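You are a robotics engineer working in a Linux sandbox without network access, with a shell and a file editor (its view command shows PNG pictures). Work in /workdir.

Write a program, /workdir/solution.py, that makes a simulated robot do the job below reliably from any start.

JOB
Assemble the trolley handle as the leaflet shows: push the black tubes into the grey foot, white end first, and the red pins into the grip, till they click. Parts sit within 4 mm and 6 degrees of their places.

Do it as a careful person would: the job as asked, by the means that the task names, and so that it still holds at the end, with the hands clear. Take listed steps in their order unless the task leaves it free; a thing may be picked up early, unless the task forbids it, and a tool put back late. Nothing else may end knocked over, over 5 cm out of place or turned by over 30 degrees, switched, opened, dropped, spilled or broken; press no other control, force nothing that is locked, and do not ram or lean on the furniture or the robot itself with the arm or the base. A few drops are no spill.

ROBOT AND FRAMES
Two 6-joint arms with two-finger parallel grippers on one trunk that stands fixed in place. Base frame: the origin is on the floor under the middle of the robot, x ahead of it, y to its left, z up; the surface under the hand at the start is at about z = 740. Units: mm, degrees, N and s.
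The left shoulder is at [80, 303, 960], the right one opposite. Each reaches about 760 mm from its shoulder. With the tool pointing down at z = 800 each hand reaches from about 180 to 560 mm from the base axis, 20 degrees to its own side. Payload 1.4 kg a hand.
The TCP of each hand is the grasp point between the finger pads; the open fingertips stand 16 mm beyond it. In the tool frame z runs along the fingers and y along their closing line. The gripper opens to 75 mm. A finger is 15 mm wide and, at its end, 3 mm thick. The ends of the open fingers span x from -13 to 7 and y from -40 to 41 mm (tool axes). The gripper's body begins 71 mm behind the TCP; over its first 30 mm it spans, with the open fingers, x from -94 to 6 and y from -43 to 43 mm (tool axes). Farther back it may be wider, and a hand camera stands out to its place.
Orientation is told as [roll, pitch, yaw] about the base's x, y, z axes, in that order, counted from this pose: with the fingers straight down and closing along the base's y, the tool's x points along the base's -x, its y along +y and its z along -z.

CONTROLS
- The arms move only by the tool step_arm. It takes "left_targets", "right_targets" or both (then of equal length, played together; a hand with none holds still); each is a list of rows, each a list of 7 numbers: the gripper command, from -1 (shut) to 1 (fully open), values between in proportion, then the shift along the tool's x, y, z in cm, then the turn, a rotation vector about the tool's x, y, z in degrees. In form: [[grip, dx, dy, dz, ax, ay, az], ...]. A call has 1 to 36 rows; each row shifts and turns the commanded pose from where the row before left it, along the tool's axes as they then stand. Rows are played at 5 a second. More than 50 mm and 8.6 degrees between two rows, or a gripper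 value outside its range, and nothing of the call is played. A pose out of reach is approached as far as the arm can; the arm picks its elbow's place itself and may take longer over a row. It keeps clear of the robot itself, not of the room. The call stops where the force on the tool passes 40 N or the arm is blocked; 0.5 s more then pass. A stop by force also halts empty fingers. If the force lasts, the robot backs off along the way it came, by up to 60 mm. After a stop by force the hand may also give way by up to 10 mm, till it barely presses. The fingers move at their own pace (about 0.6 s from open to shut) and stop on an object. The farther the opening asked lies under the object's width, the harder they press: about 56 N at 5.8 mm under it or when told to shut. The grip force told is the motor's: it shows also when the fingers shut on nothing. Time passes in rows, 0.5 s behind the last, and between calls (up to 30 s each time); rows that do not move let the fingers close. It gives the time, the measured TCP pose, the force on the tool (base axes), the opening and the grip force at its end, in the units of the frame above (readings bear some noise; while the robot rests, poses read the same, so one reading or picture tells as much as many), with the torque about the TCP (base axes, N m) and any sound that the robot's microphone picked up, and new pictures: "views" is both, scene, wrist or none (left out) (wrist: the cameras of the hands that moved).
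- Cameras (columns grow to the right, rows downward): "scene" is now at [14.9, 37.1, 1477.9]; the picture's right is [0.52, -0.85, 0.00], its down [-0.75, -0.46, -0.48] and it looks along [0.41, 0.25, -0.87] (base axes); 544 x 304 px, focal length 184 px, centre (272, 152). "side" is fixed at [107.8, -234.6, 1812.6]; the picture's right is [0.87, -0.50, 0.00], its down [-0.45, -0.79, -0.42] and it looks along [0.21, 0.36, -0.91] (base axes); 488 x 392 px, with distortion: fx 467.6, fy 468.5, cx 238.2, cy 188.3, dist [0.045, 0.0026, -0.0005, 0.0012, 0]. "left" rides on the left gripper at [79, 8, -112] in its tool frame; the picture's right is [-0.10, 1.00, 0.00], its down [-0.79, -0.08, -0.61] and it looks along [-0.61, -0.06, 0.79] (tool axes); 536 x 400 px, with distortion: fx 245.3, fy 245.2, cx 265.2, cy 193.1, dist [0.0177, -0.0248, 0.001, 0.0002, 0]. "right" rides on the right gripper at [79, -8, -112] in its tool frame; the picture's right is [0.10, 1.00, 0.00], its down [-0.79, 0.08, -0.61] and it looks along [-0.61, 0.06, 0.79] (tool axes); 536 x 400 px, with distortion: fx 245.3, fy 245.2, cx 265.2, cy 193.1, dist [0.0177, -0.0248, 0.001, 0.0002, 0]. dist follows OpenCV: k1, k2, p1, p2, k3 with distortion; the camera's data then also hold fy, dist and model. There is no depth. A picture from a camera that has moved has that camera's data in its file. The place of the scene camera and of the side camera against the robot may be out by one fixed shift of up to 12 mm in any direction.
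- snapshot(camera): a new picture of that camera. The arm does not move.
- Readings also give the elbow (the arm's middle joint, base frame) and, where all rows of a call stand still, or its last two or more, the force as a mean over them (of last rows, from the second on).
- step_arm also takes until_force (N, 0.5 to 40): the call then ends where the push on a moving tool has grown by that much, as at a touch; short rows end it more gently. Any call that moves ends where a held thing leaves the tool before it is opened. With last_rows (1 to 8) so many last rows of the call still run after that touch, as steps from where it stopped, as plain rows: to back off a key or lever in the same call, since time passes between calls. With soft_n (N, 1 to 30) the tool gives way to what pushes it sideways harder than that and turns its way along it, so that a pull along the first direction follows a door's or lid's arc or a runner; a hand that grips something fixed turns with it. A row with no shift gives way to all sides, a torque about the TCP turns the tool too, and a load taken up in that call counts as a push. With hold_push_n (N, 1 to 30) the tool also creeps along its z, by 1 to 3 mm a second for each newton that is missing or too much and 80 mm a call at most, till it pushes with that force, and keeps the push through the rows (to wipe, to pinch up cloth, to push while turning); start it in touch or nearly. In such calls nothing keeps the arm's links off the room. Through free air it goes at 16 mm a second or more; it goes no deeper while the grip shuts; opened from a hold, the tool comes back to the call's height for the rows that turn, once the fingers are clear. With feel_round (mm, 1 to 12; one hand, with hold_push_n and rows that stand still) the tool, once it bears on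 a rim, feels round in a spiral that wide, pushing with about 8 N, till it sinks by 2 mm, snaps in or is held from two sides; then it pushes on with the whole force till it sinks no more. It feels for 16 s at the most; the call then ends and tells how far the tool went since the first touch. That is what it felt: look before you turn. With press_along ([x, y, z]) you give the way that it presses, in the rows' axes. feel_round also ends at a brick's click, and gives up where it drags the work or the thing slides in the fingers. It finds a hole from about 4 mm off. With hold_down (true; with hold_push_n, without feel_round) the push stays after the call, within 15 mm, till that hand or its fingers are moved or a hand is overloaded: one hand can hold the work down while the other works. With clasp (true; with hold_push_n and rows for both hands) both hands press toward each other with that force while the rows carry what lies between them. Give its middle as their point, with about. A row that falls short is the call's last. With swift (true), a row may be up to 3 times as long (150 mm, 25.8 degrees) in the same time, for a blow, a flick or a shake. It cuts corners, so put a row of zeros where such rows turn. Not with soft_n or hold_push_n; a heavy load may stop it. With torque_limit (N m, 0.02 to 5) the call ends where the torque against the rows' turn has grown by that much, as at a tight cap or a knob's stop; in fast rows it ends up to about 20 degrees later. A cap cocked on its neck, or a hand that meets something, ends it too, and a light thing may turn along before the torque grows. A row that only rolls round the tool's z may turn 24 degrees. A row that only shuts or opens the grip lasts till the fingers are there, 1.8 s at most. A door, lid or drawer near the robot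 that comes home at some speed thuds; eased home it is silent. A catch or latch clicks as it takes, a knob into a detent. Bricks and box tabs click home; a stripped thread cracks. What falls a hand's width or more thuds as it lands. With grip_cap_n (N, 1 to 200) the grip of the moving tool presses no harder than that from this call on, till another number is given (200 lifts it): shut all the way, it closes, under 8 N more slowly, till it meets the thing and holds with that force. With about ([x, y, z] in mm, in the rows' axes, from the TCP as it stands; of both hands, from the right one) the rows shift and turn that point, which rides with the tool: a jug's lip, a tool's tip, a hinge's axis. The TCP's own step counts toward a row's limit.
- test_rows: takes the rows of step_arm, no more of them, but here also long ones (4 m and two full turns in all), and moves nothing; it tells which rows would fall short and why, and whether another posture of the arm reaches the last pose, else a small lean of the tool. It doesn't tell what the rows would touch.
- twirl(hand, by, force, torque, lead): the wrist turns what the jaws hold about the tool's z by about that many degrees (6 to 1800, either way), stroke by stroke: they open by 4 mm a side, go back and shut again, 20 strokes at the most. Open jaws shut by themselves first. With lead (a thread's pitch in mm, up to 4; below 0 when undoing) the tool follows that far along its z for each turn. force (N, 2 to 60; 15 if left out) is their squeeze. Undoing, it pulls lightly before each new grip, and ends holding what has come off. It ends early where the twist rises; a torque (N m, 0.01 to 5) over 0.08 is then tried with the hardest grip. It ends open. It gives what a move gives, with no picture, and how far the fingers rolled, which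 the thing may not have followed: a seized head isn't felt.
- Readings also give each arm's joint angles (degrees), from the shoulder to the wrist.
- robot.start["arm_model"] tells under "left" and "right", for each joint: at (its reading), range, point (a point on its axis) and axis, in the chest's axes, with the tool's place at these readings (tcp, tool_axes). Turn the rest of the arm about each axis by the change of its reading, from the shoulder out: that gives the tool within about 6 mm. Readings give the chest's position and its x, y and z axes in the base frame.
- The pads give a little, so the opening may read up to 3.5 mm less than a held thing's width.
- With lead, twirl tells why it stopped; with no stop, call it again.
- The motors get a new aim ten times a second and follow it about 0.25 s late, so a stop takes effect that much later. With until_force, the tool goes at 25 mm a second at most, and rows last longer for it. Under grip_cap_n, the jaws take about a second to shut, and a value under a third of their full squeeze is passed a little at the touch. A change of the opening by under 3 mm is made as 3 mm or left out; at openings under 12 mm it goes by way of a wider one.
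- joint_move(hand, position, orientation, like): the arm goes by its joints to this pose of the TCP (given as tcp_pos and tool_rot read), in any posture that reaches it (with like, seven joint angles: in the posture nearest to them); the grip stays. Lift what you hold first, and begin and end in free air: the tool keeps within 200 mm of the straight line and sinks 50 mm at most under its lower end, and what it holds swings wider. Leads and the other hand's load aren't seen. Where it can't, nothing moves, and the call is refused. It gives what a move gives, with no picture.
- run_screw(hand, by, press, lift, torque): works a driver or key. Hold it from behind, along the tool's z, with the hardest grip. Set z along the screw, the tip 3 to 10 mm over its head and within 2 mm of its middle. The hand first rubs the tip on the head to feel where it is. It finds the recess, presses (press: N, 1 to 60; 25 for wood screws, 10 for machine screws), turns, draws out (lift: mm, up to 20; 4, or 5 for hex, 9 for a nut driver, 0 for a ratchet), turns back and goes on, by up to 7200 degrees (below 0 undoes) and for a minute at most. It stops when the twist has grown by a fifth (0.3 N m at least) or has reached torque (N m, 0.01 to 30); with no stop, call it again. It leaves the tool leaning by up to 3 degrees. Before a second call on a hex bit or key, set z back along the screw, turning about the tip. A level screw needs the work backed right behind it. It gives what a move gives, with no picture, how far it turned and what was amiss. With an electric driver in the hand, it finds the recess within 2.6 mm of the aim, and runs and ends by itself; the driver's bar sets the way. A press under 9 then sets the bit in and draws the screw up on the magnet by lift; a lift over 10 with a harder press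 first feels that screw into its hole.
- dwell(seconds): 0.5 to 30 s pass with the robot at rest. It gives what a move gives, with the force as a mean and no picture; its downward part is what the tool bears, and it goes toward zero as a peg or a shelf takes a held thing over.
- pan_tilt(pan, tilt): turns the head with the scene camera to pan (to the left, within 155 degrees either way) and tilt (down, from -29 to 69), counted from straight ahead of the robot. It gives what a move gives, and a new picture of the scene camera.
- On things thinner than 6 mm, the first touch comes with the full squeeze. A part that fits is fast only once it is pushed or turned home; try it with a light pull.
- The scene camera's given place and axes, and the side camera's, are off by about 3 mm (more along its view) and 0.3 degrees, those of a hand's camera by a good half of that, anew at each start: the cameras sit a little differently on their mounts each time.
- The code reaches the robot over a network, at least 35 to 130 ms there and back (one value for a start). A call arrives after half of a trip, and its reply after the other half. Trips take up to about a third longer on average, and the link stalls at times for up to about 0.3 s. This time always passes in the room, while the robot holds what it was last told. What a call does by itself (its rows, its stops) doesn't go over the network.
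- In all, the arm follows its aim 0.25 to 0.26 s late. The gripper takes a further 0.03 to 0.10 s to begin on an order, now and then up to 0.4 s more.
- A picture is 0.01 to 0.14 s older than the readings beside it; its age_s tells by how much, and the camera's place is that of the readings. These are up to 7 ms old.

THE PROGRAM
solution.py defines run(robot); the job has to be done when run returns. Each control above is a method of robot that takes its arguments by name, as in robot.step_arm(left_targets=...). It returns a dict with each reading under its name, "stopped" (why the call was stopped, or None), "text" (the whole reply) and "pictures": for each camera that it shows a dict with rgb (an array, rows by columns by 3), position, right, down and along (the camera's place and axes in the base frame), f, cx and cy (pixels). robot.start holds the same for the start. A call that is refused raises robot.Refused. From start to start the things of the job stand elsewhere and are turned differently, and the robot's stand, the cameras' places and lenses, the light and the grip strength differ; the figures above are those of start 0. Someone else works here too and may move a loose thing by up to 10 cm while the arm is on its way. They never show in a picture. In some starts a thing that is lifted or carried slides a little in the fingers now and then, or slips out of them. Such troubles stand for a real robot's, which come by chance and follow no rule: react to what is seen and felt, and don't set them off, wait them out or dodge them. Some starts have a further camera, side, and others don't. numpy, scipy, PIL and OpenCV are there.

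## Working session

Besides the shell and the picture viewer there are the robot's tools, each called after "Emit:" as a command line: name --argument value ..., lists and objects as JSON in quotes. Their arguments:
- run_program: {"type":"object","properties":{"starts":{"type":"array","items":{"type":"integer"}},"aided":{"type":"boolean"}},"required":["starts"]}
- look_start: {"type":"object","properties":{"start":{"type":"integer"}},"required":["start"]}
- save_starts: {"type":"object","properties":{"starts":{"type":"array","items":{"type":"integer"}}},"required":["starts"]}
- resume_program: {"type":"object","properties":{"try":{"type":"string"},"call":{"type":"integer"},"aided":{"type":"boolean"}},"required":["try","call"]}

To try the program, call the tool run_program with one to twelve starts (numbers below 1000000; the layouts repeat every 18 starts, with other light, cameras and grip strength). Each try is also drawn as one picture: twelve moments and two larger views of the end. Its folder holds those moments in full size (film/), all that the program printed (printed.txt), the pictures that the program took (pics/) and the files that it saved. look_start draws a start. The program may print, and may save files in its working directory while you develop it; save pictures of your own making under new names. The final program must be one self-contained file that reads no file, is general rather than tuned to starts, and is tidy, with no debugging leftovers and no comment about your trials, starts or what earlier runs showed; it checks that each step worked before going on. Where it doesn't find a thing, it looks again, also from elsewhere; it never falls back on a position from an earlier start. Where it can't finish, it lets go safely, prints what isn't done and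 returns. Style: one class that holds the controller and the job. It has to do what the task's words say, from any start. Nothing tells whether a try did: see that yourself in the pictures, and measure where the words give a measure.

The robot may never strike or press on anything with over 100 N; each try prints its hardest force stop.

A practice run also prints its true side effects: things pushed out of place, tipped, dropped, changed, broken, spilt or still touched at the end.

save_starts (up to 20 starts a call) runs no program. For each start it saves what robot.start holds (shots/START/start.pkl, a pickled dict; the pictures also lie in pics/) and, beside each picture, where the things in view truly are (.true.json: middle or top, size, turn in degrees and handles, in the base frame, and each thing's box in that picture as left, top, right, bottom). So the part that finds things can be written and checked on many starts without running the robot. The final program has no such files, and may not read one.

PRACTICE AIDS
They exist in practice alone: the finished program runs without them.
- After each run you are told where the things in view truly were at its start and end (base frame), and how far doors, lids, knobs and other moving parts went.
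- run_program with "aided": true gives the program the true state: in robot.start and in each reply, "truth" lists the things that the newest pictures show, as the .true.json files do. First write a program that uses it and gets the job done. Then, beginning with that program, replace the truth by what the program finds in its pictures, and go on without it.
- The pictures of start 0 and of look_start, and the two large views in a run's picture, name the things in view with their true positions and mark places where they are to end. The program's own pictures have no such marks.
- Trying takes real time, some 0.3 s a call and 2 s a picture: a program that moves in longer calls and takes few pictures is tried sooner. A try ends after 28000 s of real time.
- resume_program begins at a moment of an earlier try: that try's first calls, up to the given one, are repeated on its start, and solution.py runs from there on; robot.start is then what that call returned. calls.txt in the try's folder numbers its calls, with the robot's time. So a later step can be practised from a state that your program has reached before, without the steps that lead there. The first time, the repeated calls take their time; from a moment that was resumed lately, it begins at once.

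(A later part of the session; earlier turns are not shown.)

```bash
cd /workdir && cat src/e_see.py src/f_move.py
```

```text
    # ---- seeing

    def robot_solids(self, own=None):
        """The robot and tall fixtures as (solids, pose, margin); the arm that carries the camera is not in its view."""
        solids = [(faces_of([BASE_PLATE] + [solid for solid in self.fixtures or [] if own and np.ptp(solid[:, 2]) > 200]), np.eye(4), 10.0)]
        for hand in HANDS:
            arm = self.frames[hand]
            solids.append((faces_of(finger_solids(arm.width) + PALM), self.pose(hand), 1.5 if hand == own else 3.0))
            if hand != own:
                solids.append((faces_of(arm_solids(hand, arm.true_q)), self.pose(hand + ' base') @ inv(arm_base(hand)), 5.0))
        return solids

    def prepare(self, camera_name):
        view = make_view(self.reply['pictures'][camera_name])
        view.hand = camera_name if camera_name in HANDS else None
        view.robot, view.clock = self.robot_solids(view.hand), self.reply['clock']
        back = inv(self.camera(view))
        view.covered = np.zeros(view.rgb.shape[:2], np.uint8)
        for body, T, _ in view.robot:
            paint(view, body.solids, back @ T, view.covered)
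        patch = prism(outline_of(cv2.findNonZero(self.table)), 0) if self.table.any() else block((280, 560), (-300, 200), [TABLE])
        read_colours(view, (paint(view, [patch], back) > 0) & (view.covered == 0))
        self.views[camera_name] = view
        return view

    def camera(self, view):
        return self.pose(view.hand + ' eye') if view.hand else view.pose

    def painted(self, view, names):
        canvas, back = view.covered.copy(), inv(self.camera(view))
        for name in names:
            paint(view, self.frames[name].shape.bulk.solids, back @ self.pose(name), canvas)
        return canvas

    def in_the_way(self, view, but=()):
        back = inv(self.camera(view))
        things = [(self.frames[name].shape.bulk, self.pose(name), 0.7) for name in self.known() if name not in but]
        return [(body, back @ T, margin) for body, T, margin in view.robot + things]

    def align_camera(self, view, names):
        """Lay several things on the picture as one, where each alone could be taken for its neighbour."""
        eye, clouds = view.hand + ' eye', []
        anchor = min(names, key=lambda name: np.linalg.norm(self.pose(name, eye)[:3, 3]))
        T = self.pose(anchor, eye)
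        for name in names:
            edges = visible_edges(view, self.frames[name].shape, self.pose(name, eye), self.in_the_way(view, [name]))
            if edges is not None:
                clouds.append((apply(self.pose(name, anchor), edges.point), edges.normal, edges.border, edges.length))
        if not clouds:
            return
        edges = NS(**dict(zip(('point', 'normal', 'border', 'length'), map(np.concatenate, zip(*clouds)))))
        across = np.einsum('nk,nkj->nj', edges.normal, pixel_rates(view, T, edges.point))
        spread = self.spread(anchor, eye) + 0.01 * np.eye(6)
        if edges.length.sum() > 150 and np.einsum('ni,ij,nj->n', across, spread, across).mean() > 9:
            twist = search_pose(view, self.shapes['foot'], T, edges, 1.5 * spread)
            information = across.T @ (across * edges.length[:, None]) / edges.length.sum() / 3
            self.fuse(self.rates(anchor, eye), information, information @ twist)

    def fit(self, view, name, T=None, doubt=np.zeros(6)):
        eye = view.hand + ' eye'
        spread = 2 * self.spread(name, eye) + np.diag(np.square([0.1, 0.1, 0.1, 0.03, 0.03, 0.03]) + np.square(doubt))
        clutter = grown(self.painted(view, [other for other in self.known() if other != name]), 2)
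        return fit_pose(view, self.frames[name].shape, self.pose(name, eye) if T is None else T, spread, self.in_the_way(view, [name]), clutter)

    def measure(self, view, name):
        """Fit one thing to a hand's picture and take the result in. Tells whether it agreed, or None where too little shows."""
        thing, fit = self.frames[name], self.fit(view, name)
        if fit is None or fit.seen < (25 if thing.shape.colour == 'red' else 70):
            return None
        if fit.agreement < 0.8:
            thing.missed = view.clock
            return False
        floor = np.diag(np.square([0.2, 0.2, 0.2, 0.1, 0.2, 0.1]))
        soften = np.linalg.inv(4 * np.eye(6) + fit.information @ floor)
        self.fuse(self.rates(name, view.hand + ' eye'), soften @ fit.information, soften @ fit.pull)
        thing.seen = view.clock
        if self.loose(name) and thing.facing < 3:
            self.check_facing(view, name, fit)
        return True

    def check_facing(self, view, name, fit):
        """Weigh whether a nearly symmetric part lies as thought or turned end for end."""
        thing = self.frames[name]
        T = self.pose(name, view.hand + ' eye') if view.hand else inv(view.pose) @ self.pose(name)
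        if kind_of(name) == 'outer':
            for end in (1, -1):
                pixels = project(view, apply(T, block([0], end * np.arange(106, 114.0), [9])))
                if lookup((view.covered == 0).astype(np.float32), pixels).min() > 0.9:
                    thing.facing += end * np.clip(6 * (lookup(view.light, pixels).max() + 0.1), -1, 1) * (2 if view.hand else 0.5)
        elif kind_of(name) in ('foot', 'bezel') and fit:
            rival = self.fit(view, name, T @ turn('z', 180), [1, 2, 0, 0, 0, 0.5])
            thing.facing += (fit.support - rival.support) * fit.length / 30 if rival else 0
        if thing.facing < -0.2:
            thing.facing = -thing.facing
            self.lay(name, self.pose(name) @ turn('z', 180), 3 if view.hand else 6, 2)

    def study(self, hand, first=()):
        """Take in all that the newest picture of a hand shows."""
        view = self.prepare(hand)
        eye = hand + ' eye'
        near = sorted((np.linalg.norm(self.pose(name, eye)[:3, 3]), name) for name in self.known())
        near = [name for distance, name in near if distance < 520 and name not in first]
        groups = {}
        for name in list(first) + near:
            if kind_of(name) != 'pin':
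                groups.setdefault(None if self.loose(name) else self.root(name), []).append(name)
        for names in groups.values():
            if len(names) > 1:
                self.align_camera(view, names)
        for name in sorted(list(first) + near, key=lambda name: kind_of(name) == 'pin'):
            if self.measure(view, name) is False and self.loose(name):
                self.refind(view, name)
        return view

    def usable(self, view, names):
        """The pixels in which the named things are to be sought: on the table, and not explained by anything else."""
        back = inv(self.camera(view))
        off_table = paint(view, [prism(outline_of(cv2.findNonZero(self.table)), 0)], back) == 0
        others = [name for name in self.known() if name not in names and self.frames[name].seen >= self.frames[name].missed]
        return grown(off_table | self.painted(view, others), 4 if view.hand else 1) == 0

    def refind(self, view, name):
        """Seek a loose thing anywhere in a hand's picture; keep its old pose unless the new one is borne out."""
        thing = self.frames[name]
        before = {key: (frame.T, frame.parent) for key, frame in self.frames.items()}, self.P.copy(), thing.facing
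        for score, T in find_shape(view, self.camera(view), thing.shape, self.usable(view, [name]))[:2]:
            if score < 0.5:
                break
            if thing.T is not None and len(thing.shape.boxes) == 1 and T[:3, 1] @ thing.T[:3, 1] < 0:
                T = T @ turn('z', 180)
            self.lay(name, T, 4, 10 if thing.shape.colour == 'red' else 2)
            thing.facing = 0.0
            if self.measure(view, name):
                return True
            (thing.T, thing.parent), self.P, thing.facing = before[0][name], before[1].copy(), before[2]
        return False

    def note_mat(self, view):
        """Add what a picture shows of the mat to the known extent of the table."""
        bare = (view.mat > 0.8) & (np.abs(view.warmth) < 0.3) & (view.covered == 0)
        bare = top_view(view, self.camera(view), cv2.erode(bare.astype(np.uint8), np.ones((3, 3))), 0) > 0.9
        if view.hand:
            bare &= np.linalg.norm(GRID - self.camera(view)[:2, 3], axis=2) < 350
        bare = cv2.morphologyEx(bare.astype(np.uint8), cv2.MORPH_OPEN, np.ones((7, 7)))
        _, labels, stats, _ = cv2.connectedComponentsWithStats(grown(self.mat | bare, 10))
        self.mat = (self.mat | bare) & (labels == 1 + stats[1:, cv2.CC_STAT_AREA].argmax())
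        self.table = cv2.fillConvexPoly(np.zeros_like(self.mat), cv2.convexHull(cv2.findNonZero(self.mat)), 1)

    def read_scene(self, names):
        """Set the named things where the head's picture shows them."""
        view = self.prepare('scene')
        self.note_mat(view)
        usable, found = self.usable(view, names), []
        for kind in {kind_of(name) for name in names}:
            least = 0.2 if kind == 'pin' else 0.52
            found += [(score, kind, T) for score, T in find_shape(view, view.pose, self.shapes[kind], usable) if score > least]
        taken, names = np.zeros_like(self.table), list(names)
        for _, kind, T in sorted(found, key=lambda item: -item[0]):
            area = footprint(self.shapes[kind], T, np.zeros_like(taken))
            name = next((name for name in names if kind_of(name) == kind), None)
            if name and (area & taken).sum() < 0.2 * area.sum():
                names.remove(name)
                taken |= area
                self.lay(name, T, 6, 12 if kind == 'pin' else 2)
                self.frames[name].facing, self.frames[name].seen, self.frames[name].missed = 0.0, -1.0, -1.0
                self.check_facing(view, name, None)
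        if self.fixtures is None:
            self.note_fixtures(view)

    def note_fixtures(self, view):
        """Whatever else stands on the table, as upright prisms round what it hides of the mat."""
        strange = top_view(view, view.pose, (view.mat < 0.3) & (grown(self.painted(view, self.known()), 3) == 0), 0) > 0.9
        strange = cv2.morphologyEx(strange & cv2.erode(self.table, np.ones((5, 5))), cv2.MORPH_OPEN, np.ones((13, 13)))
        self.fixtures = [prism(outline_of(blob), 270 if cv2.contourArea(blob) * CELL ** 2 > 25000 else 70)
                         for blob in cv2.findContours(strange, cv2.RETR_EXTERNAL, cv2.CHAIN_APPROX_SIMPLE)[0]]

    # ---- moving

    def true_joints(self, hand, T):
        return inverse(hand, arm_base(hand) @ inv(self.pose(hand + ' base')) @ T)

    def joints_for(self, hand, T, push):
        """The joint readings that put a hand truly at T, and how far beyond them the soft joints must be told to go for a push."""
        arm, q = self.frames[hand], self.true_joints(hand, T)
        frames = joint_frames(hand, q)
        offset, give, play = arm.errors.reshape(3, 6)
        if arm.burden is not None:
            push = push + wrench(T, apply(T, arm.burden), (0, 0, WEIGHT))
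        torque = push @ jacobian(hand, frames) / 1000
        error = offset + give * (own_weight(hand, frames) - torque) + play * np.exp(-np.linalg.norm(q - arm.true_q) / 20)
        return q - error, torque / JOINT_SPRING

    def row(self, hand, A, B):
        step = to_twist(inv(A) @ B)
        return [self.grip[hand], *(step[:3] / 10).tolist(), *step[3:].tolist()]

    def send(self, paths):
        """Play paths of commanded joint angles, one for each hand that moves."""
        rows = {hand: [] for hand in paths}
        for i in range(max(map(len, paths.values()))):
            ends = {hand: (inverse(hand, self.command[hand]), path[min(i, len(path) - 1)]) for hand, path in paths.items()}
            steps = np.array([to_twist(inv(self.command[hand]) @ forward(hand, goal)) for hand, (_, goal) in ends.items()])
            count = int((np.linalg.norm(steps.reshape(-1, 2, 3), axis=2) / (46, 8)).max()) + 1
            for hand, (start, goal) in ends.items():
                for share in np.arange(1, count + 1) / count:
                    T = forward(hand, start + share * (goal - start))
                    rows[hand].append(self.row(hand, self.command[hand], T))
                    self.command[hand] = T
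        total = len(next(iter(rows.values())))
        for batch in np.array_split(np.arange(total), (total + 35) // 36):
            self.step({hand: [rows[hand][i] for i in batch] for hand in paths})

    def step(self, rows, views='none'):
        reply = self.robot.step_arm(**{hand + '_targets': rows[hand] for hand in rows}, views=views)
        self.clicks += 'click' in reply['text']
        why = reply['stopped'] or ('out of reach' in reply['text'] and 'out of reach')
        if why:
            for hand in rows:
                arm = self.frames[hand]
                self.command[hand] = read_pose(reply, hand)
                arm.aim, arm.heading, arm.bias = inverse(hand, self.command[hand]), np.zeros(6), np.zeros(6)
        self.take(reply)
        if why:
            raise Trouble(why)

    def follow(self, ways, pushes=None):
        """Lead hands through true poses, ahead of the joints' friction; pushes lists the wrench to exert at each pose."""
        paths = {}
        for hand, poses in ways.items():
            arm, paths[hand] = self.frames[hand], []
            before = arm.q
            for T, push in zip(poses, (pushes or {}).get(hand, np.zeros((len(poses), 6)))):
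                goal, lead = self.joints_for(hand, T, push)
                arm.heading = np.clip(arm.heading + (goal - before) / 0.15, -1, 1)
                arm.bias = arm.bias * np.exp(-np.linalg.norm(goal - before) / 80)
                arm.aim = before = goal
                paths[hand].append(np.clip(goal + lead + arm.bias + arm.heading * JOINT_FRICTION, JOINT_LOW - 3, JOINT_HIGH + 3))
        self.send(paths)

    def settle(self, hand, T, point=(0, 0, 10), tolerance=1.3):
        """Correct in free air till a point that rides with the tool is where it would be with the tool at T."""
        arm = self.frames[hand]
        for _ in range(4):
            if np.linalg.norm(apply(self.pose(hand), point) - apply(T, point)) < tolerance:
                break
            short = arm.aim - arm.q
            arm.bias = arm.bias + short * np.where(short * arm.heading > 0, 0.7, 0.3)
            self.follow({hand: [T, T]})

    def move(self, hand, T, pace=10.0):
        self.follow({hand: glide(hand, self.pose(hand), T, pace) + [T]})

    def set_jaws(self, hand, width):
        self.grip[hand] = float(np.clip(width / 37.5 - 1, -1, 1))
        self.step({hand: [[self.grip[hand]] + [0.0] * 6] * 2})

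    def look(self, hand, first=()):
        self.step({hand: [[self.grip[hand]] + [0.0] * 6]}, views='wrist')
        return self.study(hand, first)

    # ---- keeping clear

    def load_of(self, hand):
        return [name for name in self.known() if self.holder(name) == hand]

    def surroundings(self, hand=None, but=()):
        """All that an arm has to keep clear of; without a hand, the other arm is taken to be out of the way."""
        things = [apply(self.pose(name), solid) for name in self.known() if name not in but for solid in self.frames[name].shape.bulk.solids]
        rest = [BASE_PLATE] + (self.fixtures or [])
        if hand:
            other = self.frames[OTHER[hand]]
            rest += [apply(self.pose(OTHER[hand]), solid) for solid in finger_solids(other.width) + PALM]
            rest += [apply(self.pose(OTHER[hand] + ' base') @ inv(arm_base(OTHER[hand])), solid) for solid in arm_solids(OTHER[hand], other.true_q)]
        return faces_of(things + rest, [0] * len(things) + [6] * len(rest))

    def spare(self, hand, T):
        q = self.true_joints(hand, T)
        return np.minimum(spare_of(q - self.frames[hand].errors[:6] - JOINT_GIVE * (0, 8, 5, 0, 0, 0)), q[..., 2] - JOINT_LOW[2])

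    def fingers(self, T, width):
        return apply(T, self.finger_skin + np.sign(self.finger_skin) * (0, width / 2, 0))

    def room(self, hand, T, width, world, cargo=np.zeros((0, 3))):
        """The least clearance of a hand at T and of the points that it carries; negative where it would touch."""
        frames = joint_frames(hand, self.true_joints(hand, T))
        base = T @ inv(frames[-1])
        body = np.vstack([apply(base @ frames[k], points) for k, points in self.arm_skin])
        near = np.vstack([self.fingers(T, width), apply(T, cargo)])
        return min(distance_to(world, near).min(), distance_to(world, body).min() - 3, body[:, 2].min() - TABLE - 4)

    def allowed(self, hand, poses):
        """Whether the robot would lead a hand through these poses without stopping short of its own body."""
        poses = poses[::-(len(poses) // 30 + 1)][::-1]
        way = [self.command[hand]] + [forward(hand, self.joints_for(hand, T, np.zeros(6))[0]) for T in poses]
        return 'short' not in self.robot.test_rows(**{hand + '_targets': [self.row(hand, A, B) for A, B in zip(way, way[1:])]})['text']

    def travel(self, hand, T):
        """Go to a pose in free air, over whatever lies between."""
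        load, start = self.load_of(hand), self.pose(hand)
        cargo = np.vstack([np.zeros((0, 3))] + [apply(self.pose(name, hand), self.frames[name].shape.skin) for name in load])
        world, width = self.surroundings(hand, load), self.frames[hand].width
        room = min(12, *(self.room(hand, end, width, world, cargo) for end in (start, T))) - 1
        spare = min(0, *(self.spare(hand, end) for end in (start, T))) - 1
        outside = [shift(max(330 - P[0, 3], 0)) @ P for P in (start, T)]
        for lift in (0, 30, 70, 140, 220):
            for via in ([], outside, [outside[0], ready_pose(hand, 0), outside[1]]):
                top = min(start[2, 3], T[2, 3]) + lift
                stops = [start] + [shift(0, 0, max(top - P[2, 3], 0)) @ P for P in [start] + via + [T]] + [T]
                legs = [glide(hand, A, B) for A, B in zip(stops, stops[1:]) if np.abs(A - B).max() > 1e-3] or [[T]]
                poses = sum(legs, [])
                if (self.spare(hand, np.array(poses)).min() > spare and all(self.room(hand, P, width, world, cargo) > room for P in poses)
                        and self.allowed(hand, poses)):
                    for batch in [poses] if len(poses) < 34 else legs:
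                        self.follow({hand: batch + [batch[-1]]})
                    return
        raise Trouble('no free way for the %s hand' % hand)

    def park(self, hand):
        rest = pointing(270, 510 * SIDE[hand], 950, 30 * SIDE[hand], 10)
        if np.linalg.norm(self.pose(hand)[:3, 3] - rest[:3, 3]) > 50:
            self.travel(hand, rest)
```

```bash
cd /workdir && cat src/g_plan.py src/h_job.py
```

```text
    # ---- finding things

    def overview(self, names):
        """Look over the whole table with the head, the free hands out of the way."""
        for hand in HANDS:
            if not self.load_of(hand):
                self.park(hand)
        self.take(self.robot.pan_tilt(pan=0, tilt=58))
        self.read_scene(names)

    def peek(self, hand, point, yaw=0.0, distance=230.0, first=()):
        """Bring a hand's camera over a point and study the picture."""
        world, sight = self.surroundings(hand), self.pose(hand + ' eye', hand)[:3, 3] + distance * np.array([-0.36, 0, 0.93])
        for swing, tilt in sorted(((a, b) for a in range(-135, 136, 15) for b in (0, -20, 20, 40, 55)), key=lambda v: abs(v[0] - yaw) + 2 * abs(v[1])):
            T = pointing(*point, swing, tilt) @ shift(*-sight)
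            if T[2, 3] > TABLE + 75 and self.spare(hand, T) > 8 and self.room(hand, T, self.frames[hand].width, world) > 20:
                self.travel(hand, T)
                view = self.look(hand, first)
                if any(self.frames[name].seen == view.clock for name in self.known()):
                    self.note_mat(view)
                return view
        return None

    def nearer_hand(self, point):
        free = [hand for hand in HANDS if not self.load_of(hand)]
        hand = max(free, key=lambda hand: SIDE[hand] * (point[1] - 100))
        if OTHER[hand] in free:
            self.park(OTHER[hand])
        if self.frames[hand].width > 5:
            self.set_jaws(hand, 0)
        return hand

    def doubtful(self, names=THINGS):
        return [name for name in names if self.frames[name].seen <= self.frames[name].missed and self.loose(name)]

    def survey(self):
        """Find all things, and learn both arms' errors from several views of them."""
        self.overview(THINGS)
        for number, name in enumerate(sorted(self.known(), key=lambda name: (self.pose(name)[1, 3] < 100, THINGS.index(name)))):
            point = self.pose(name)[:3, 3]
            hand = self.nearer_hand(point)
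            self.peek(hand, point, (0, 50, -50, -85)[number % 4] * SIDE[hand], 300 if kind_of(name) != 'pin' and number % 4 == 0 else 230)
        self.search(self.doubtful())

    def search(self, names):
        """Seek lost things: where they were, from the head, and then all over the table."""
        spots = [self.pose(name)[:3, 3] for name in names if self.frames[name].T is not None]
        spots += [None] + [np.array([x, y, TABLE]) for x in (230, 410, 590) for y in (450, 270, 90, -90, -270, -450)]
        while spots and self.doubtful(names):
            spot = spots.pop(0)
            if spot is None:
                lost = self.doubtful(names)
                for name in lost:
                    self.put(name, None, None, np.zeros(6))
                self.overview(lost)
                spots = [self.pose(name)[:3, 3] for name in lost if self.frames[name].T is not None] + spots
                continue
            view = self.peek(self.nearer_hand(spot), spot, distance=280)
            for name in self.doubtful(names) if view else []:
                if self.refind(view, name):
                    body = self.frames[name].shape.bulk
                    self.fixtures = [solid for solid in self.fixtures if distance_to(body, apply(inv(self.pose(name)), [solid.mean(0)]))[0] > 35]
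        lost = [name for name in self.doubtful(names) if name in PARTS]
        if lost:
            raise Trouble('cannot find ' + ', '.join(lost))

    # ---- taking and laying down

    def holds(self, name, places=None, tilts=(0, 15, -15, 30, -30, 40), sides=(0, 180), leans=(0,)):
        """Ways to hold a part. G is the TCP in its frame once gripped; a leaning hand comes to `at` from `over`."""
        shape, found = self.frames[name].shape, []
        for (x, y, yaw, width), tilt, side in product(places or PLACES[kind_of(name)], tilts, sides):
            height = shape.rest / 3 - shape.rest + 15.5 * np.cos(np.radians(tilt)) + 5.5 * abs(np.sin(np.radians(tilt)))
            G = pointing(x, y, height, yaw + side, tilt)
            if distance_to(shape.bulk, self.fingers(G, width + 2)).min() > 0:
                for lean in leans:
                    askew = shift(0, 0, abs(lean) / 6) @ turn('y', lean)
                    found.append(NS(G=G, at=askew @ G, over=askew @ shift(0, 0, HOVER) @ G, width=width, across=int(yaw == 0),
                                    cost=np.hypot(x, y) / 25 + abs(tilt) / 10 + (tilt < 0) + abs(lean)))
        return found

    def rate(self, hand, hold, T, world):
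        """What speaks against holding a part that lies at T in this way, and how far the jaws may open there."""
        poses = T @ np.array([hold.at, (hold.at + hold.over) / 2, hold.over])
        spare = self.spare(hand, poses).min()
        for gap in (11, 7, 4) if spare > 2 else ():
            room = min(self.room(hand, P, hold.width + 2 * gap, world) for P in poses)
            if room > (6 if gap > 4 else 1.5):
                return (11 - gap) + max(8 - room, 0) + max(15 - spare, 0) / 2, hold.width + 2 * gap
        return np.inf, 0

    def clear_of_body(self, hand, hold, T):
        over, ready = T @ hold.over, ready_pose(hand, TABLE + 120)
        outside = shift(max(330 - over[0, 3], 0)) @ over
        return over[0, 3] > 340 or self.allowed(hand, glide(hand, self.pose(hand), ready, 90) + glide(hand, ready, outside, 90) + [over, T @ hold.at])

    def ranked(self, hand, holds, T, world):
        """The holds that will do for a part at T, the best first."""
        queue, holds = [], sorted(holds, key=lambda hold: -hold.cost)
        while queue or holds:
            if holds and (not queue or holds[-1].cost < queue[0].total):
                hold = holds.pop()
                cost, opening = self.rate(hand, hold, T, world)
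                if opening:
                    insort(queue, NS(**{**vars(hold), 'total': hold.cost + cost, 'opening': opening}), key=lambda hold: hold.total)
            else:
                yield queue.pop(0)

    def best_hold(self, hand, holds, T, world):
        return next((hold for hold in islice(self.ranked(hand, holds, T, world), 12) if self.clear_of_body(hand, hold, T)), None)

    def grasp(self, hand, name, holds):
        """Close a hand on a part in the best of some ways, looking before each step."""
        thing, root = self.frames[name], self.root(name)
        for _ in range(4):
            before = self.pose(name)
            hold = self.best_hold(hand, holds, before, self.surroundings(hand, [name]))
            if hold is None:
                raise Trouble('no way to take the %s' % name)
            self.grip[hand] = 1.0
            self.travel(hand, before @ hold.over)
            if self.look(hand, self.members(name)).clock > thing.seen:
                raise Trouble('the %s is not where it was' % name)
            if np.abs(to_twist(inv(before) @ self.pose(name))).max() < 10 and self.rate(hand, hold, self.pose(name), self.surroundings(hand, [name]))[1]:
                break
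        self.grip[hand] = hold.opening / 37.5 - 1
        T = self.pose(name) @ (hold.at + (hold.over - hold.at) * (2 * thing.shape.rest + 4) / HOVER)
        self.move(hand, T)
        self.settle(hand, T, tolerance=2)
        before = self.pose(name)
        if self.look(hand, self.members(name)).clock > thing.seen or np.abs(to_twist(inv(before) @ self.pose(name))).max() > 8:
            raise Trouble('the %s has moved' % name)
        T = self.pose(name) @ hold.at
        self.move(hand, T, 6)
        self.settle(hand, T, tolerance=1.6)
        self.set_jaws(hand, 0)
        if not -4.5 < self.frames[hand].width - hold.width < 4:
            raise Trouble('the jaws did not close on the %s' % name)
        self.frames[hand].hold = hold
        self.frames[root].T = self.frames[root].T @ hold.at @ inv(hold.G) if root == name else self.frames[root].T
        self.attach(root, hand)
        sigma = np.full(6, FREE)
        sigma[[hold.across, 4 - hold.across, 5]] = 0.3, 0.5, 0.3
        self.loosen(root, np.where(sigma < FREE, [2, 2, 0, 1, 1, 1.5], [0.5, 0.5, 0.5, 0.3, 0.3, 0.3]))
        self.constrain(name, hand, inv(hold.G), sigma)

    def lift(self, hand, name):
        arm = self.frames[hand]
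        arm.burden = self.pose(name, hand)[:3, 3]
        self.move(hand, self.pose(hand) @ inv(arm.hold.at) @ (0.15 * arm.hold.at + 0.85 * arm.hold.over), 12)
        self.check_hold(hand, name)

    def check_hold(self, hand, name):
        """See that a carried part is still between the fingers, and where."""
        if self.frames[hand].width < self.frames[hand].hold.width - 4.5:
            raise Trouble('the %s slipped out' % name)
        self.loosen(name, [0.3, 0.3, 0.3, 0.2, 0.2, 0.2])
        self.look(hand, [name])

    def tool_for(self, hand, name, T):
        """Where the tool has to be for the part that it holds to be at T."""
        return T @ inv(self.pose(name, hand))

    def release(self, hand, gap=7.0):
        """Open a hand a little, leave what it held to the table, and go up."""
        self.frames[hand].burden = None
        self.set_jaws(hand, self.frames[hand].width + 2 * gap)
        for name in self.load_of(hand):
            if self.root(name) == name:
                self.attach(name, None)
                self.loosen(name, [1, 1, 3, 1.5, 1.5, 0.6])
                self.rest_on_table(name)
        self.move(hand, shift(0, 0, HOVER) @ self.pose(hand))

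    def rest_on_table(self, name):
        T = self.pose(name)
        self.constrain(name, None, flat(T[0, 3], T[1, 3], TABLE + self.frames[name].shape.rest, yaw_of(T)), [FREE, FREE, 0.15, 0.1, 0.2, FREE])

    def shift_part(self, hand, name, hold, T):
        """Carry a part to a place on the table."""
        if not self.load_of(OTHER[hand]):
            self.park(OTHER[hand])
        self.grasp(hand, name, [hold])
        self.lift(hand, name)
        self.travel(hand, self.tool_for(hand, name, shift(0, 0, HOVER - 10) @ T))
        self.check_hold(hand, name)
        self.move(hand, self.tool_for(hand, name, shift(0, 0, 6) @ T))
        self.settle(hand, self.tool_for(hand, name, shift(0, 0, 6) @ T), tolerance=2)
        self.move(hand, self.tool_for(hand, name, shift(0, 0, -2) @ T), 3)
        self.release(hand, min(7, (hold.opening - hold.width) / 2))
        self.look(hand, [name])

    # ---- making room

    def open_ground(self, but, keep_out=()):
        """For each cell of the table, how far it is from the table's edge and from anything on it."""
        free = self.table.copy()
        for solid in [*self.fixtures, *keep_out]:
            cv2.fillConvexPoly(free, cv2.convexHull(np.stack(cell_of(solid)[::-1], -1).astype(np.int32)), 0)
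        for name in self.known():
            if name not in but:
                footprint(self.frames[name].shape, self.pose(name), free, value=0)
        return cv2.distanceTransform(free, cv2.DIST_L2, 5) * CELL

    def spots(self, name, near, keep_out):
        """Free places for a part on the table, by how little they differ from a wanted pose."""
        shape, ground = self.frames[name].shape, self.open_ground([name], keep_out)
        steps = np.array([(x, y) for x in range(-450, 451, 25) for y in range(-750, 751, 25)])
        middles, poses, costs = apply(near, np.c_[steps, np.zeros(len(steps))])[:, :2], [], []
        for swing in (0, 15, -15, 30, -30, 50, -50, 70, -70, 90, -90, 120, -120, 150, -150, 180):
            T = flat(0, 0, TABLE + shape.rest, yaw_of(near) + swing)
            room = ground[cell_of(middles[:, None] + apply(T, shape.skin[shape.skin[:, 2] > 0])[:, :2])].min(1)
            for k in np.flatnonzero((room > 16) & (middles[:, 0] > 235)):
                poses.append(shift(*middles[k]) @ T)
                costs.append(np.hypot(*steps[k]) / 50 + abs(swing) / 12 + max(36 - room[k], 0) / 4)
        return np.array(poses).reshape(-1, 4, 4)[np.argsort(costs)]

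    def relocate(self, name, spots, next_holds=()):
        """Move a part to the first of some spots that a free hand can serve and, if asked, the right hand can take it from."""
        world, now = self.surroundings(None, [name]), self.pose(name)
        holds = self.holds(name, leans=(0, 8, -8, 16, -16, 22, -22) if kind_of(name) in ('outer', 'inner') and now[0, 3] < 270 else (0,))
        if next_holds and len(spots):
            spots = spots[self.spare('right', spots[:, None] @ np.array([hold.over for hold in next_holds])).max(1) > 8]
        picks = []
        for hand in HANDS if len(spots) else ():
            within = [hold for hold in holds if not self.load_of(hand) and self.spare(hand, spots[:1500] @ hold.G).max() > 5]
            tried = (hold for hold in islice(self.ranked(hand, within, now, world), 150) if self.clear_of_body(hand, hold, now))
            picks += [(hold.total, hand, hold, self.spare(hand, spots @ hold.G) > 5) for hold in islice(tried, 24)]
        picks.sort(key=lambda pick: pick[0])
        options = sorted((total + 2 * np.log(1 + k), k, i) for i, (total, _, _, reached) in enumerate(picks) for k in np.flatnonzero(reached)[:60])
        for _, k, i in options[:400]:
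            hand, hold = picks[i][1:3]
            upright = NS(**{**vars(hold), 'at': hold.G, 'over': shift(0, 0, HOVER) @ hold.G})
            if self.rate(hand, upright, spots[k], world)[0] < 8 and self.clear_of_body(hand, upright, spots[k]):
                if not next_holds or self.best_hold('right', next_holds, spots[k], world):
                    self.shift_part(hand, name, hold, spots[k])
                    return True
        return False

    # ---- the job

    def lane(self, kind, x, site):
        """The ground that a part covers on its way to its seat, with room for the fingers."""
        (y, depth), (_, half, back, front) = SEATS[kind], np.abs(np.array(self.shapes[kind].boxes)).max(0)
        return apply(site, block((x - half - 22, x + half + 22), (y - depth - back - 45, y + front), (-13, 13)))

    def zone(self, site):
        return [apply(site, block((-110, 110), (-530, 60), (-13, 13)))]

    def joining_holds(self, name, deep=False):
        """How the right hand holds a part to push it on: from behind, with the camera looking along the tubes."""
        kind = kind_of(name)
        if kind in ('bezel', 'grip'):
            return self.holds(name, PLACES[kind][:3], (0, 15, -15), (0,))
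        ys = (-60, -30, -90) if kind == 'outer' else (-120,) if deep else (15, -15, 45, -45)
        holds = self.holds(name, [(0, y, 90, PLACES[kind][0][3]) for y in ys], (30, 20, 38, 10), (0,))
        for number, hold in enumerate(holds):
            hold.cost = number // 4 + number % 4
        return holds

    def choose_site(self):
        """The place for the foot from which both hands reach all that is to come, with little to clear away."""
        sites = np.array([flat(x, y, TABLE + 13, yaw) for x in range(300, 561, 15) for y in range(150, 391, 15) for yaw in range(-45, 46, 5)])
        spare = np.min([self.spare('left', sites @ pointing(x, 3, 7)) for x in (-30, 30)], 0)
        for name, xs in (('outer 1', (-SOCKET, SOCKET)), ('inner 1', (-SOCKET, SOCKET)), ('bezel', (0,)), ('grip', (0,))):
            y, depth = SEATS[kind_of(name)]
            for x, (gap, deep) in product(xs, ((0, True), (depth + 25, False))):
                G = shift(x, y - gap, 30) @ np.array([hold.G for hold in self.joining_holds(name, deep)[:3]])
                spare = np.minimum(spare, self.spare('right', sites[:, None] @ G).max(1))
        points = np.array([(x, y, 0, 1) for x in range(-95, 96, 19) for y in range(-515, 46, 14)]).T
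        cells = cell_of(np.swapaxes(sites @ points, 1, 2))
        room = self.open_ground(PARTS)[cells].min(1)
        cost = np.maximum(25 - spare, 0) / 4 + np.maximum(35 - room, 0) / 8 + np.maximum(370 - sites[:, 0, 3], 0) / 25 + 100 * ((spare < 5) | (room < 10))
        for name in PARTS[1:]:
            cost += grown(footprint(self.frames[name].shape, self.pose(name), np.zeros_like(self.table)), 6)[cells].max(1)
        if cost.min() >= 100:
            raise Trouble('no room to build the handle')
        self.site = sites[cost.argmin()]

    def staging(self, name, x, site):
        y, depth = SEATS[kind_of(name)]
        return site @ shift(x, y - depth - 30, 0)

    def make_room(self, area, but):
        """Move the loose parts that lie in an area out of the whole working zone."""
        body = faces_of([area])
        for name in PARTS[1:]:
            if self.loose(name) and name not in but and distance_to(body, apply(self.pose(name), self.frames[name].shape.skin)).min() < 0:
                T = self.pose(name)
                near = flat(T[0, 3], T[1, 3], 0, yaw_of(self.site) if kind_of(name) != 'pin' else yaw_of(T))
                spots = self.spots(name, near, self.zone(self.site))
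                soon = self.joining_holds(name) if kind_of(name) in ('inner', 'grip') else ()
                if not (soon and self.relocate(name, spots, soon) or self.relocate(name, spots)):
                    raise Trouble('cannot move the %s out of the way' % name)

    def place_foot(self):
        self.make_room(apply(self.site, block((-110, 110), (-45, 60), (-13, 13))), [])
        if not self.relocate('foot', self.site[None]):
            raise Trouble('cannot bring the foot to its place')

    def fetch(self, name, x):
        """Get a part into the right hand, by way of a place on the table where it cannot be taken as it lies."""
        holds, (y, depth) = self.joining_holds(name), SEATS[kind_of(name)]
        way = self.pose('foot') @ np.array([shift(x, y - depth - 20, HOVER), shift(x, y - depth + 30, 0)])
        holds = [hold for hold in holds if self.spare('right', way @ hold.G).min() > 5]
        for _ in range(3):
            if self.best_hold('right', holds, self.pose(name), self.surroundings(None, [name])):
                self.park('left')
                self.grasp('right', name, holds)
                self.lift('right', name)
                return
            spots = self.spots(name, self.staging(name, x, self.pose('foot')), ())
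            if not (self.relocate(name, spots, holds) or self.relocate(name, spots)):
                break
        raise Trouble('cannot get the %s into the right hand' % name)

    def seat(self, name, x, gap=0.0):
        return self.pose('foot') @ shift(x, SEATS[kind_of(name)][0] - gap, 0)

    def nose(self, name, x):
        """The point, in a part's frame, that enters first."""
        return np.array([0, np.array(self.frames[name].shape.boxes)[:, 3].max(), 0])

    def offset(self, name, x):
        """Where a part's nose is against its seat: across, along (negative: still to go) and up."""
        nose = self.nose(name, x)
        return apply(inv(self.seat(name, x)) @ self.pose(name), nose) - nose

    def steady(self, name, holds):
        """Take hold of the work with the left hand and press it to the table."""
        self.grasp('left', name, holds)
        arm = self.frames['left']
        self.rest_on_table('foot')
        arm.anchor = self.pose('left')
        self.follow({'left': [arm.anchor] * 5}, {'left': np.outer(np.linspace(0.2, 1, 5), (0, 0, -HOLD_DOWN, 0, 0, 0))})

    def watch(self, name):
        """Look at the work with both hands' cameras."""
        self.step({hand: [[self.grip[hand]] + [0.0] * 6] for hand in HANDS}, views='wrist')
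        self.loosen('foot', [0.2, 0.2, 0.2, 0.1, 0.1, 0.1])
        self.loosen(name, [0.1, 0.2, 0.2, 0.2, 0.1, 0.1])
        self.rest_on_table('foot')
        for hand in HANDS:
            self.study(hand, self.members('foot') + [name])

    def aim(self, name, x, gap):
        """Bring the part in the right hand in line with its seat."""
        for _ in range(4):
            self.watch(name)
            if np.linalg.norm((self.offset(name, x) + (0, gap, 0)) * (1, 0.4, 1)) < 1:
                break
            T = self.tool_for('right', name, self.seat(name, x, gap))
            self.move('right', T, 4)
            self.settle('right', T, apply(self.pose(name, 'right'), self.nose(name, x)), 1.0)

    def shove(self, name, x, gaps, forces, sway=None):
        """Lead the part along its line while both hands push against each other."""
        line, anchor = self.seat(name, x), self.frames['left'].anchor
        point, way = apply(line, self.nose(name, x)), line[:3, 1] * (1, 1, 0)
        sway = np.zeros((len(gaps), 2)) if sway is None else sway
        poses = [self.tool_for('right', name, line @ shift(a, -gap, b)) for gap, (a, b) in zip(gaps, sway)]
        self.follow({'right': poses, 'left': [anchor] * len(poses)},
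                    {'right': [wrench(T, point, force * way) for T, force in zip(poses, forces)],
                     'left': [wrench(anchor, point, -force * way) + (0, 0, -HOLD_DOWN, 0, 0, 0) for force in forces]})
```

```bash
cd /workdir && cat dev/harness.py tmp/main.py mk.sh nt.sh dev/common.py dev/mock.py dev/sub.py dev/sheet.py
```

```text
# ================= practice harness (not part of the final program)
import pickle, time, traceback, os, sys
np.set_printoptions(precision=1, suppress=True, linewidth=220)
KIND = {'handle foot': 'foot', 'guide bezel': 'bezel', 'hand grip': 'grip', 'outer tube': 'outer', 'inner tube': 'inner', 'lock pin': 'pin', 'pin block': 'block'}
class Spy:
    Refused = Exception
    def __init__(s, robot, n=0):
        s.robot, s.n, s.start, s.log = robot, n, robot.start, []
        s.Refused = getattr(robot, 'Refused', Exception)
        s.keep('start', {}, robot.start)
    def keep(s, name, kw, r):
        s.log.append((s.n, name, kw, {**r, 'pictures': {k: {a: b for a, b in p.items() if a != 'rgb'} for k, p in r.get('pictures', {}).items()}}))
    def __getattr__(s, name):
        def call(**kw):
            r = getattr(s.robot, name)(**kw); s.n += 1; s.keep(name, kw, r); return r
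        return call
LOG = []
def note(*a):
    LOG.append(' '.join(str(x) for x in a))
def state_of(a):
    st = {k: v for k, v in vars(a).items() if k not in ('robot', 'views', 'shapes', 'frames', 'reply', 'finger_skin', 'arm_skin')}
    st['frames'] = {k: {x: y for x, y in vars(f).items() if x != 'shape'} for k, f in a.frames.items()}
    return st
def restore(a, st):
    st = pickle.loads(pickle.dumps(st))
    for k, f in st.pop('frames').items(): vars(a.frames[k]).update(f)
    vars(a).update(st)
def checkpoint(a, tag):
    pickle.dump((a.robot.n, state_of(a)), open(f'ck_{tag}.pkl', 'wb')); note('CK', tag, 'call', a.robot.n, 't', a.reply['clock'])
def truth_of(a, name):
    T = a.pose(name); c = [t for t in a.reply.get('truth', []) if KIND.get(t['name']) == kind_of(name)]
    return min(c, key=lambda t: np.linalg.norm(np.array(t['centre']) - T[:3, 3])) if c else None
def tell(a, *names):
    out = ''
    for n in names:
        t = truth_of(a, n); T = a.pose(n)
        out += f" | {n} est {T[:3, 3]} y{yaw_of(T):.1f}" + (f" true {t['centre']} y{t['yaw']} t{t.get('tilt')} z{t['foot_top_z']}" if t else '')
    return out
def traced(cls, names):
    for n in names:
        def wrapit(f, n):
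            def g(self, *args, **kw):
                note(f'[{self.robot.n} {self.reply["clock"]:.0f}s]', n, *[x for x in args if isinstance(x, (str, int, float))])
                return f(self, *args, **kw)
            return g
        if hasattr(cls, n): setattr(cls, n, wrapit(getattr(cls, n), n))
def drive(robot, body, ck=None):
    n, st = pickle.load(open(ck, 'rb')) if ck else (0, None)
    spy = Spy(robot, n); t0 = time.process_time()
    if ck:
        first = dict(robot.start, pictures={})
        a = Assembler(NS(start=first)); a.robot = spy; restore(a, st); a.take(first)
    else:
        a = Assembler(spy)
    try:
        body(a)
    except Exception:
        note(traceback.format_exc()); print(traceback.format_exc()[-700:])
    note('cpu', round(time.process_time() - t0))
    checkpoint(a, 'end')
    pickle.dump(spy.log, open('log.pkl', 'wb')); open('notes.txt', 'w').write('\n'.join(LOG) + '\n')
def status(a, name, x, tag=''):
    r = a.reply; rel = to_twist(inv(a.seat(name, x)) @ a.pose(name)); extra = [l for l in r['text'].split('\n') if 'click' in l or 'sound' in l or 'heard' in l]
    note(tag, f'[{a.robot.n}]', 'off', a.offset(name, x), 'rot', rel[3:], 'FR', r['right_ft_force'], 'FL', r['left_ft_force'], 'w', r['left_gripper_width'], r['right_gripper_width'], *extra)
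def truth_rel(a, name, x):
    f, t = truth_of(a, 'foot'), truth_of(a, name)
    if f and t:
        d = apply(inv(flat(*f['centre'], f['yaw'])), t['centre']); s = a.spread(name, 'foot')
        note('     true', d, 'yaw', t['yaw'], f['yaw'], 'z', t['foot_top_z'], f['foot_top_z'], 'est', a.pose(name, 'foot')[:3, 3], 'sd', np.sqrt(np.diag(s)).round(2).tolist())
traced(Assembler, ['survey', 'search', 'peek', 'grasp', 'lift', 'release', 'shift_part', 'overview', 'fetch', 'relocate'])
def body(a):
    name, x = 'outer 1', -SOCKET
    a.travel('right', a.tool_for('right', name, shift(0, 0, 45) @ a.seat(name, x, 45)))
    a.check_hold('right', name)
    a.move('right', a.tool_for('right', name, shift(0, 0, 4) @ a.seat(name, x, 45)))
    a.steady('foot', a.holds('foot', [(-30, 2.85, 0, 34.3)], (0,)))
    a.aim(name, x, 36); status(a, name, x); truth_rel(a, name, x); checkpoint(a, 'aimed')
    a.shove(name, x, np.linspace(35, 18, 9), np.zeros(9)); status(a, name, x)
    a.watch(name); status(a, name, x); truth_rel(a, name, x)
    last = 0
    for F in (1, 2, 4, 7, 10, 14, 18, 23, 28, 34):
        g = -a.offset(name, x)[1]
        a.shove(name, x, np.linspace(g, max(g - 8, 0), 5), np.linspace(last, F, 5)); status(a, name, x, F); last = F
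        if F in (4, 14) or a.clicks: a.watch(name); truth_rel(a, name, x)
        if a.clicks: break
    a.shove(name, x, [-a.offset(name, x)[1]] * 8, np.linspace(last, 0, 8)); status(a, name, x, 0)
    a.watch(name); truth_rel(a, name, x)
def run(robot): drive(robot, body, '/workdir/runs/018_start0/ck_fetched.pkl')
#!/bin/sh
cd /workdir && cat src/*.py dev/harness.py ${1:-tmp/main.py} > solution.py && python3 -m py_compile solution.py && rm -rf __pycache__
#!/bin/sh
d=$(ls -d /workdir/runs/${1:-[0-9]}* | tail -1); echo $d; grep -v '^ *\(~\|\^\)' $d/notes.txt | tail -${2:-60} | cut -c1-${3:-260}
import pickle,glob,time,sys,os
os.environ['OMP_NUM_THREADS']='1'
SRC=''.join(open(f).read() for f in sorted(glob.glob('/workdir/src/*.py')))+open('/workdir/dev/harness.py').read()
open('/workdir/tmp/SRC.py','w').write(SRC)
exec(compile(SRC,'/workdir/tmp/SRC.py','exec'))
def truth_parts(truth):
    out=[]
    for t in truth:
        k=KIND.get(t['name'])
        if k:
            T=flat(t['centre'][0],t['centre'][1],t['centre'][2],t['yaw']+dict(grip=90,block=90,pin=90).get(k,0))
            if k=='grip': T=T@shift(0,1.5,0)
            out.append((k,T))
    return out
def survey_log(s): return pickle.load(open(glob.glob(f'/workdir/runs/00[89]_start{s}/log.pkl')[0],'rb'))
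def all_truth(L):
    d={}
    for l in L:
        for t in l.get('truth',[]): d[(t['name'],round(t['centre'][0]/8),round(t['centre'][1]/8))]=t
    return truth_parts(d.values())
def compare(a,tr,show=True):
    pairs=[]
    for n in a.known():
        T=a.pose(n); c=[TT for k,TT in tr if k==kind_of(n)]
        if c: pairs.append((n,T,min(c,key=lambda TT:np.linalg.norm(TT[:2,3]-T[:2,3]))))
    good=[p for p in pairs if a.frames[p[0]].seen>=0] or pairs
    A=np.array([p[1][:2,3] for p in good]);B=np.array([p[2][:2,3] for p in good]); ca,cb=A.mean(0),B.mean(0)
    z=((B-cb)@[1,1j]*np.conj((A-ca)@[1,1j])).sum(); G=flat(*cb,0,np.degrees(np.angle(z)))@shift(*-ca,0)
    o=f'gauge {(cb-ca).round(0)} {np.degrees(np.angle(z)):.1f} |'
    for n,T,TT in pairs:
        e=to_twist(inv(TT)@G@T); yw=wrap(yaw_of(G@T)-yaw_of(TT),180 if kind_of(n) in('inner','block') else 360)
        o+=f" {n[:2]}{'' if a.frames[n].seen>=0 else '?'}{'!' if a.frames[n].missed>a.frames[n].seen else ''} {np.linalg.norm(e[:2]):.1f}/{yw:.0f}"
    return o+' missing '+str([n for n in THINGS if n not in a.known()])*(len(a.known())<10)
def overlay(a,view,scale=2,gamma=0.7,names=None):
    im=cv2.resize((255*(view.rgb[...,::-1]/255)**gamma).astype(np.uint8),None,fx=scale,fy=scale,interpolation=cv2.INTER_CUBIC)
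    for n in names or a.known():
        e=visible_edges(view,a.frames[n].shape,inv(a.camera(view))@a.pose(n),a.in_the_way(view,[n]))
        if e is None: continue
        ok=a.frames[n].seen==view.clock
        for u,b in zip(e.pixel,e.border): cv2.circle(im,tuple((((u+0.5)*scale-0.5)*8).astype(int)),5,((0,255,255) if b else (0,160,0)) if ok else (0,0,255),-1,cv2.LINE_AA,3)
    return im[::-1,::-1] if view.hand else im
def load(run,tag='end',cls=None):
    d=glob.glob(f'/workdir/runs/{run}*')[0] if not run.startswith('/') else run
    n,st=pickle.load(open(f'{d}/ck_{tag}.pkl','rb')); L=pickle.load(open(f'{d}/log.pkl','rb'))
    r=[l[3] for l in L if l[0]<=n and 'clock' in l[3]][-1]; r=dict(r,pictures={})
    a=(cls or Assembler)(NS(start=r)); restore(a,st); a.reply=r; a.log=L
    return a
exec(open('/workdir/dev/common.py').read())
class Mock(Assembler):
    """kinematic stand-in: commands are reached at once, everything is seen."""
    def boot(s):
        s.robot=NS(n=0); s.tests=0
        for h in HANDS:
            if not hasattr(s.frames[h],'burden'): s.frames[h].burden=None
        return s
    def follow(s,ways,pushes=None):
        s.robot.n+=1
        for h,p in ways.items():
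            arm=s.frames[h]; sp=s.spare(h,np.array(p)).min()
            if sp<-3: note('!! spare',h,sp.round(1))
            arm.q=arm.aim=s.joints_for(h,p[-1],np.zeros(6))[0]; arm.load=own_weight(h,joint_frames(h,arm.q)); arm.errors[12:]=0; s.pose_arm(h); s.command[h]=forward(h,arm.q)
            arm.width=(s.grip[h]+1)*37.5 if s.grip[h]>-1 else arm.width
    def settle(s,*a,**k): pass
    def set_jaws(s,h,w):
        s.grip[h]=w/37.5-1; s.frames[h].width=w if w>0 else getattr(s,'next_width',0)
    def best_hold(s,*a):
        h=super().best_hold(*a)
        if h: s.next_width=h.width
        return h
    def look(s,h,first=()):
        s.robot.n+=1; s.reply['clock']+=1
        for n in s.known(): s.frames[n].seen=s.reply['clock']
        return NS(clock=s.reply['clock'])
    def allowed(s,h,poses):
        s.tests+=1; plate=faces_of([BASE_PLATE])
        for T in poses:
            F=joint_frames(h,s.true_joints(h,T))
            if distance_to(plate,apply(F[3],s.arm_skin[1][1])).min()<27 or distance_to(plate,apply(F[6],s.arm_skin[5][1])).min()<20 or s.spare(h,T)<-5: return False
        return True
def sub(f,a,b,n=1):
    f=f if '/' in f else [g for g in __import__('glob').glob('/workdir/src/*.py') if g.split('/')[-1].startswith(f)][0]
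    s=open(f).read(); assert s.count(a)>=1,(f,a); assert n==0 or s.count(a)==n,(f,a,s.count(a)); open(f,'w').write(s.replace(a,b))
import sys,cv2,numpy as np,glob,os
# usage: sheet.py out cols scale [rot] files...
out=sys.argv[1];cols=int(sys.argv[2]);sc=float(sys.argv[3]);fs=sys.argv[4:]
crop=None
if fs[0].startswith('crop='): crop=[int(v) for v in fs[0][5:].split(',')];fs=fs[1:]
ims=[]
for f in fs:
    i=cv2.imread(f)
    if crop: i=i[crop[1]:crop[3],crop[0]:crop[2]]
    g=float(os.environ.get('G',1))
    if g!=1: i=(255*(i/255.)**g).astype(np.uint8)
    if os.environ.get('ROT'): i=i[::-1,::-1]
    i=cv2.resize(i,None,fx=sc,fy=sc,interpolation=cv2.INTER_CUBIC if sc>1 else cv2.INTER_AREA)
    cv2.putText(i,os.path.basename(f)[:-4] if not os.environ.get('FULL') else f[-40:],(3,14),0,0.5,(0,255,255),1)
    ims.append(i)
H=max(i.shape[0] for i in ims);W=max(i.shape[1] for i in ims)
def pad(i):
    o=np.zeros((H,W,3),np.uint8);o[:i.shape[0],:i.shape[1]]=i;return o
ims=[pad(i) for i in ims]
while len(ims)%cols: ims.append(np.zeros((H,W,3),np.uint8))
cv2.imwrite(out,np.vstack([np.hstack(ims[r:r+cols]) for r in range(0,len(ims),cols)]))
```

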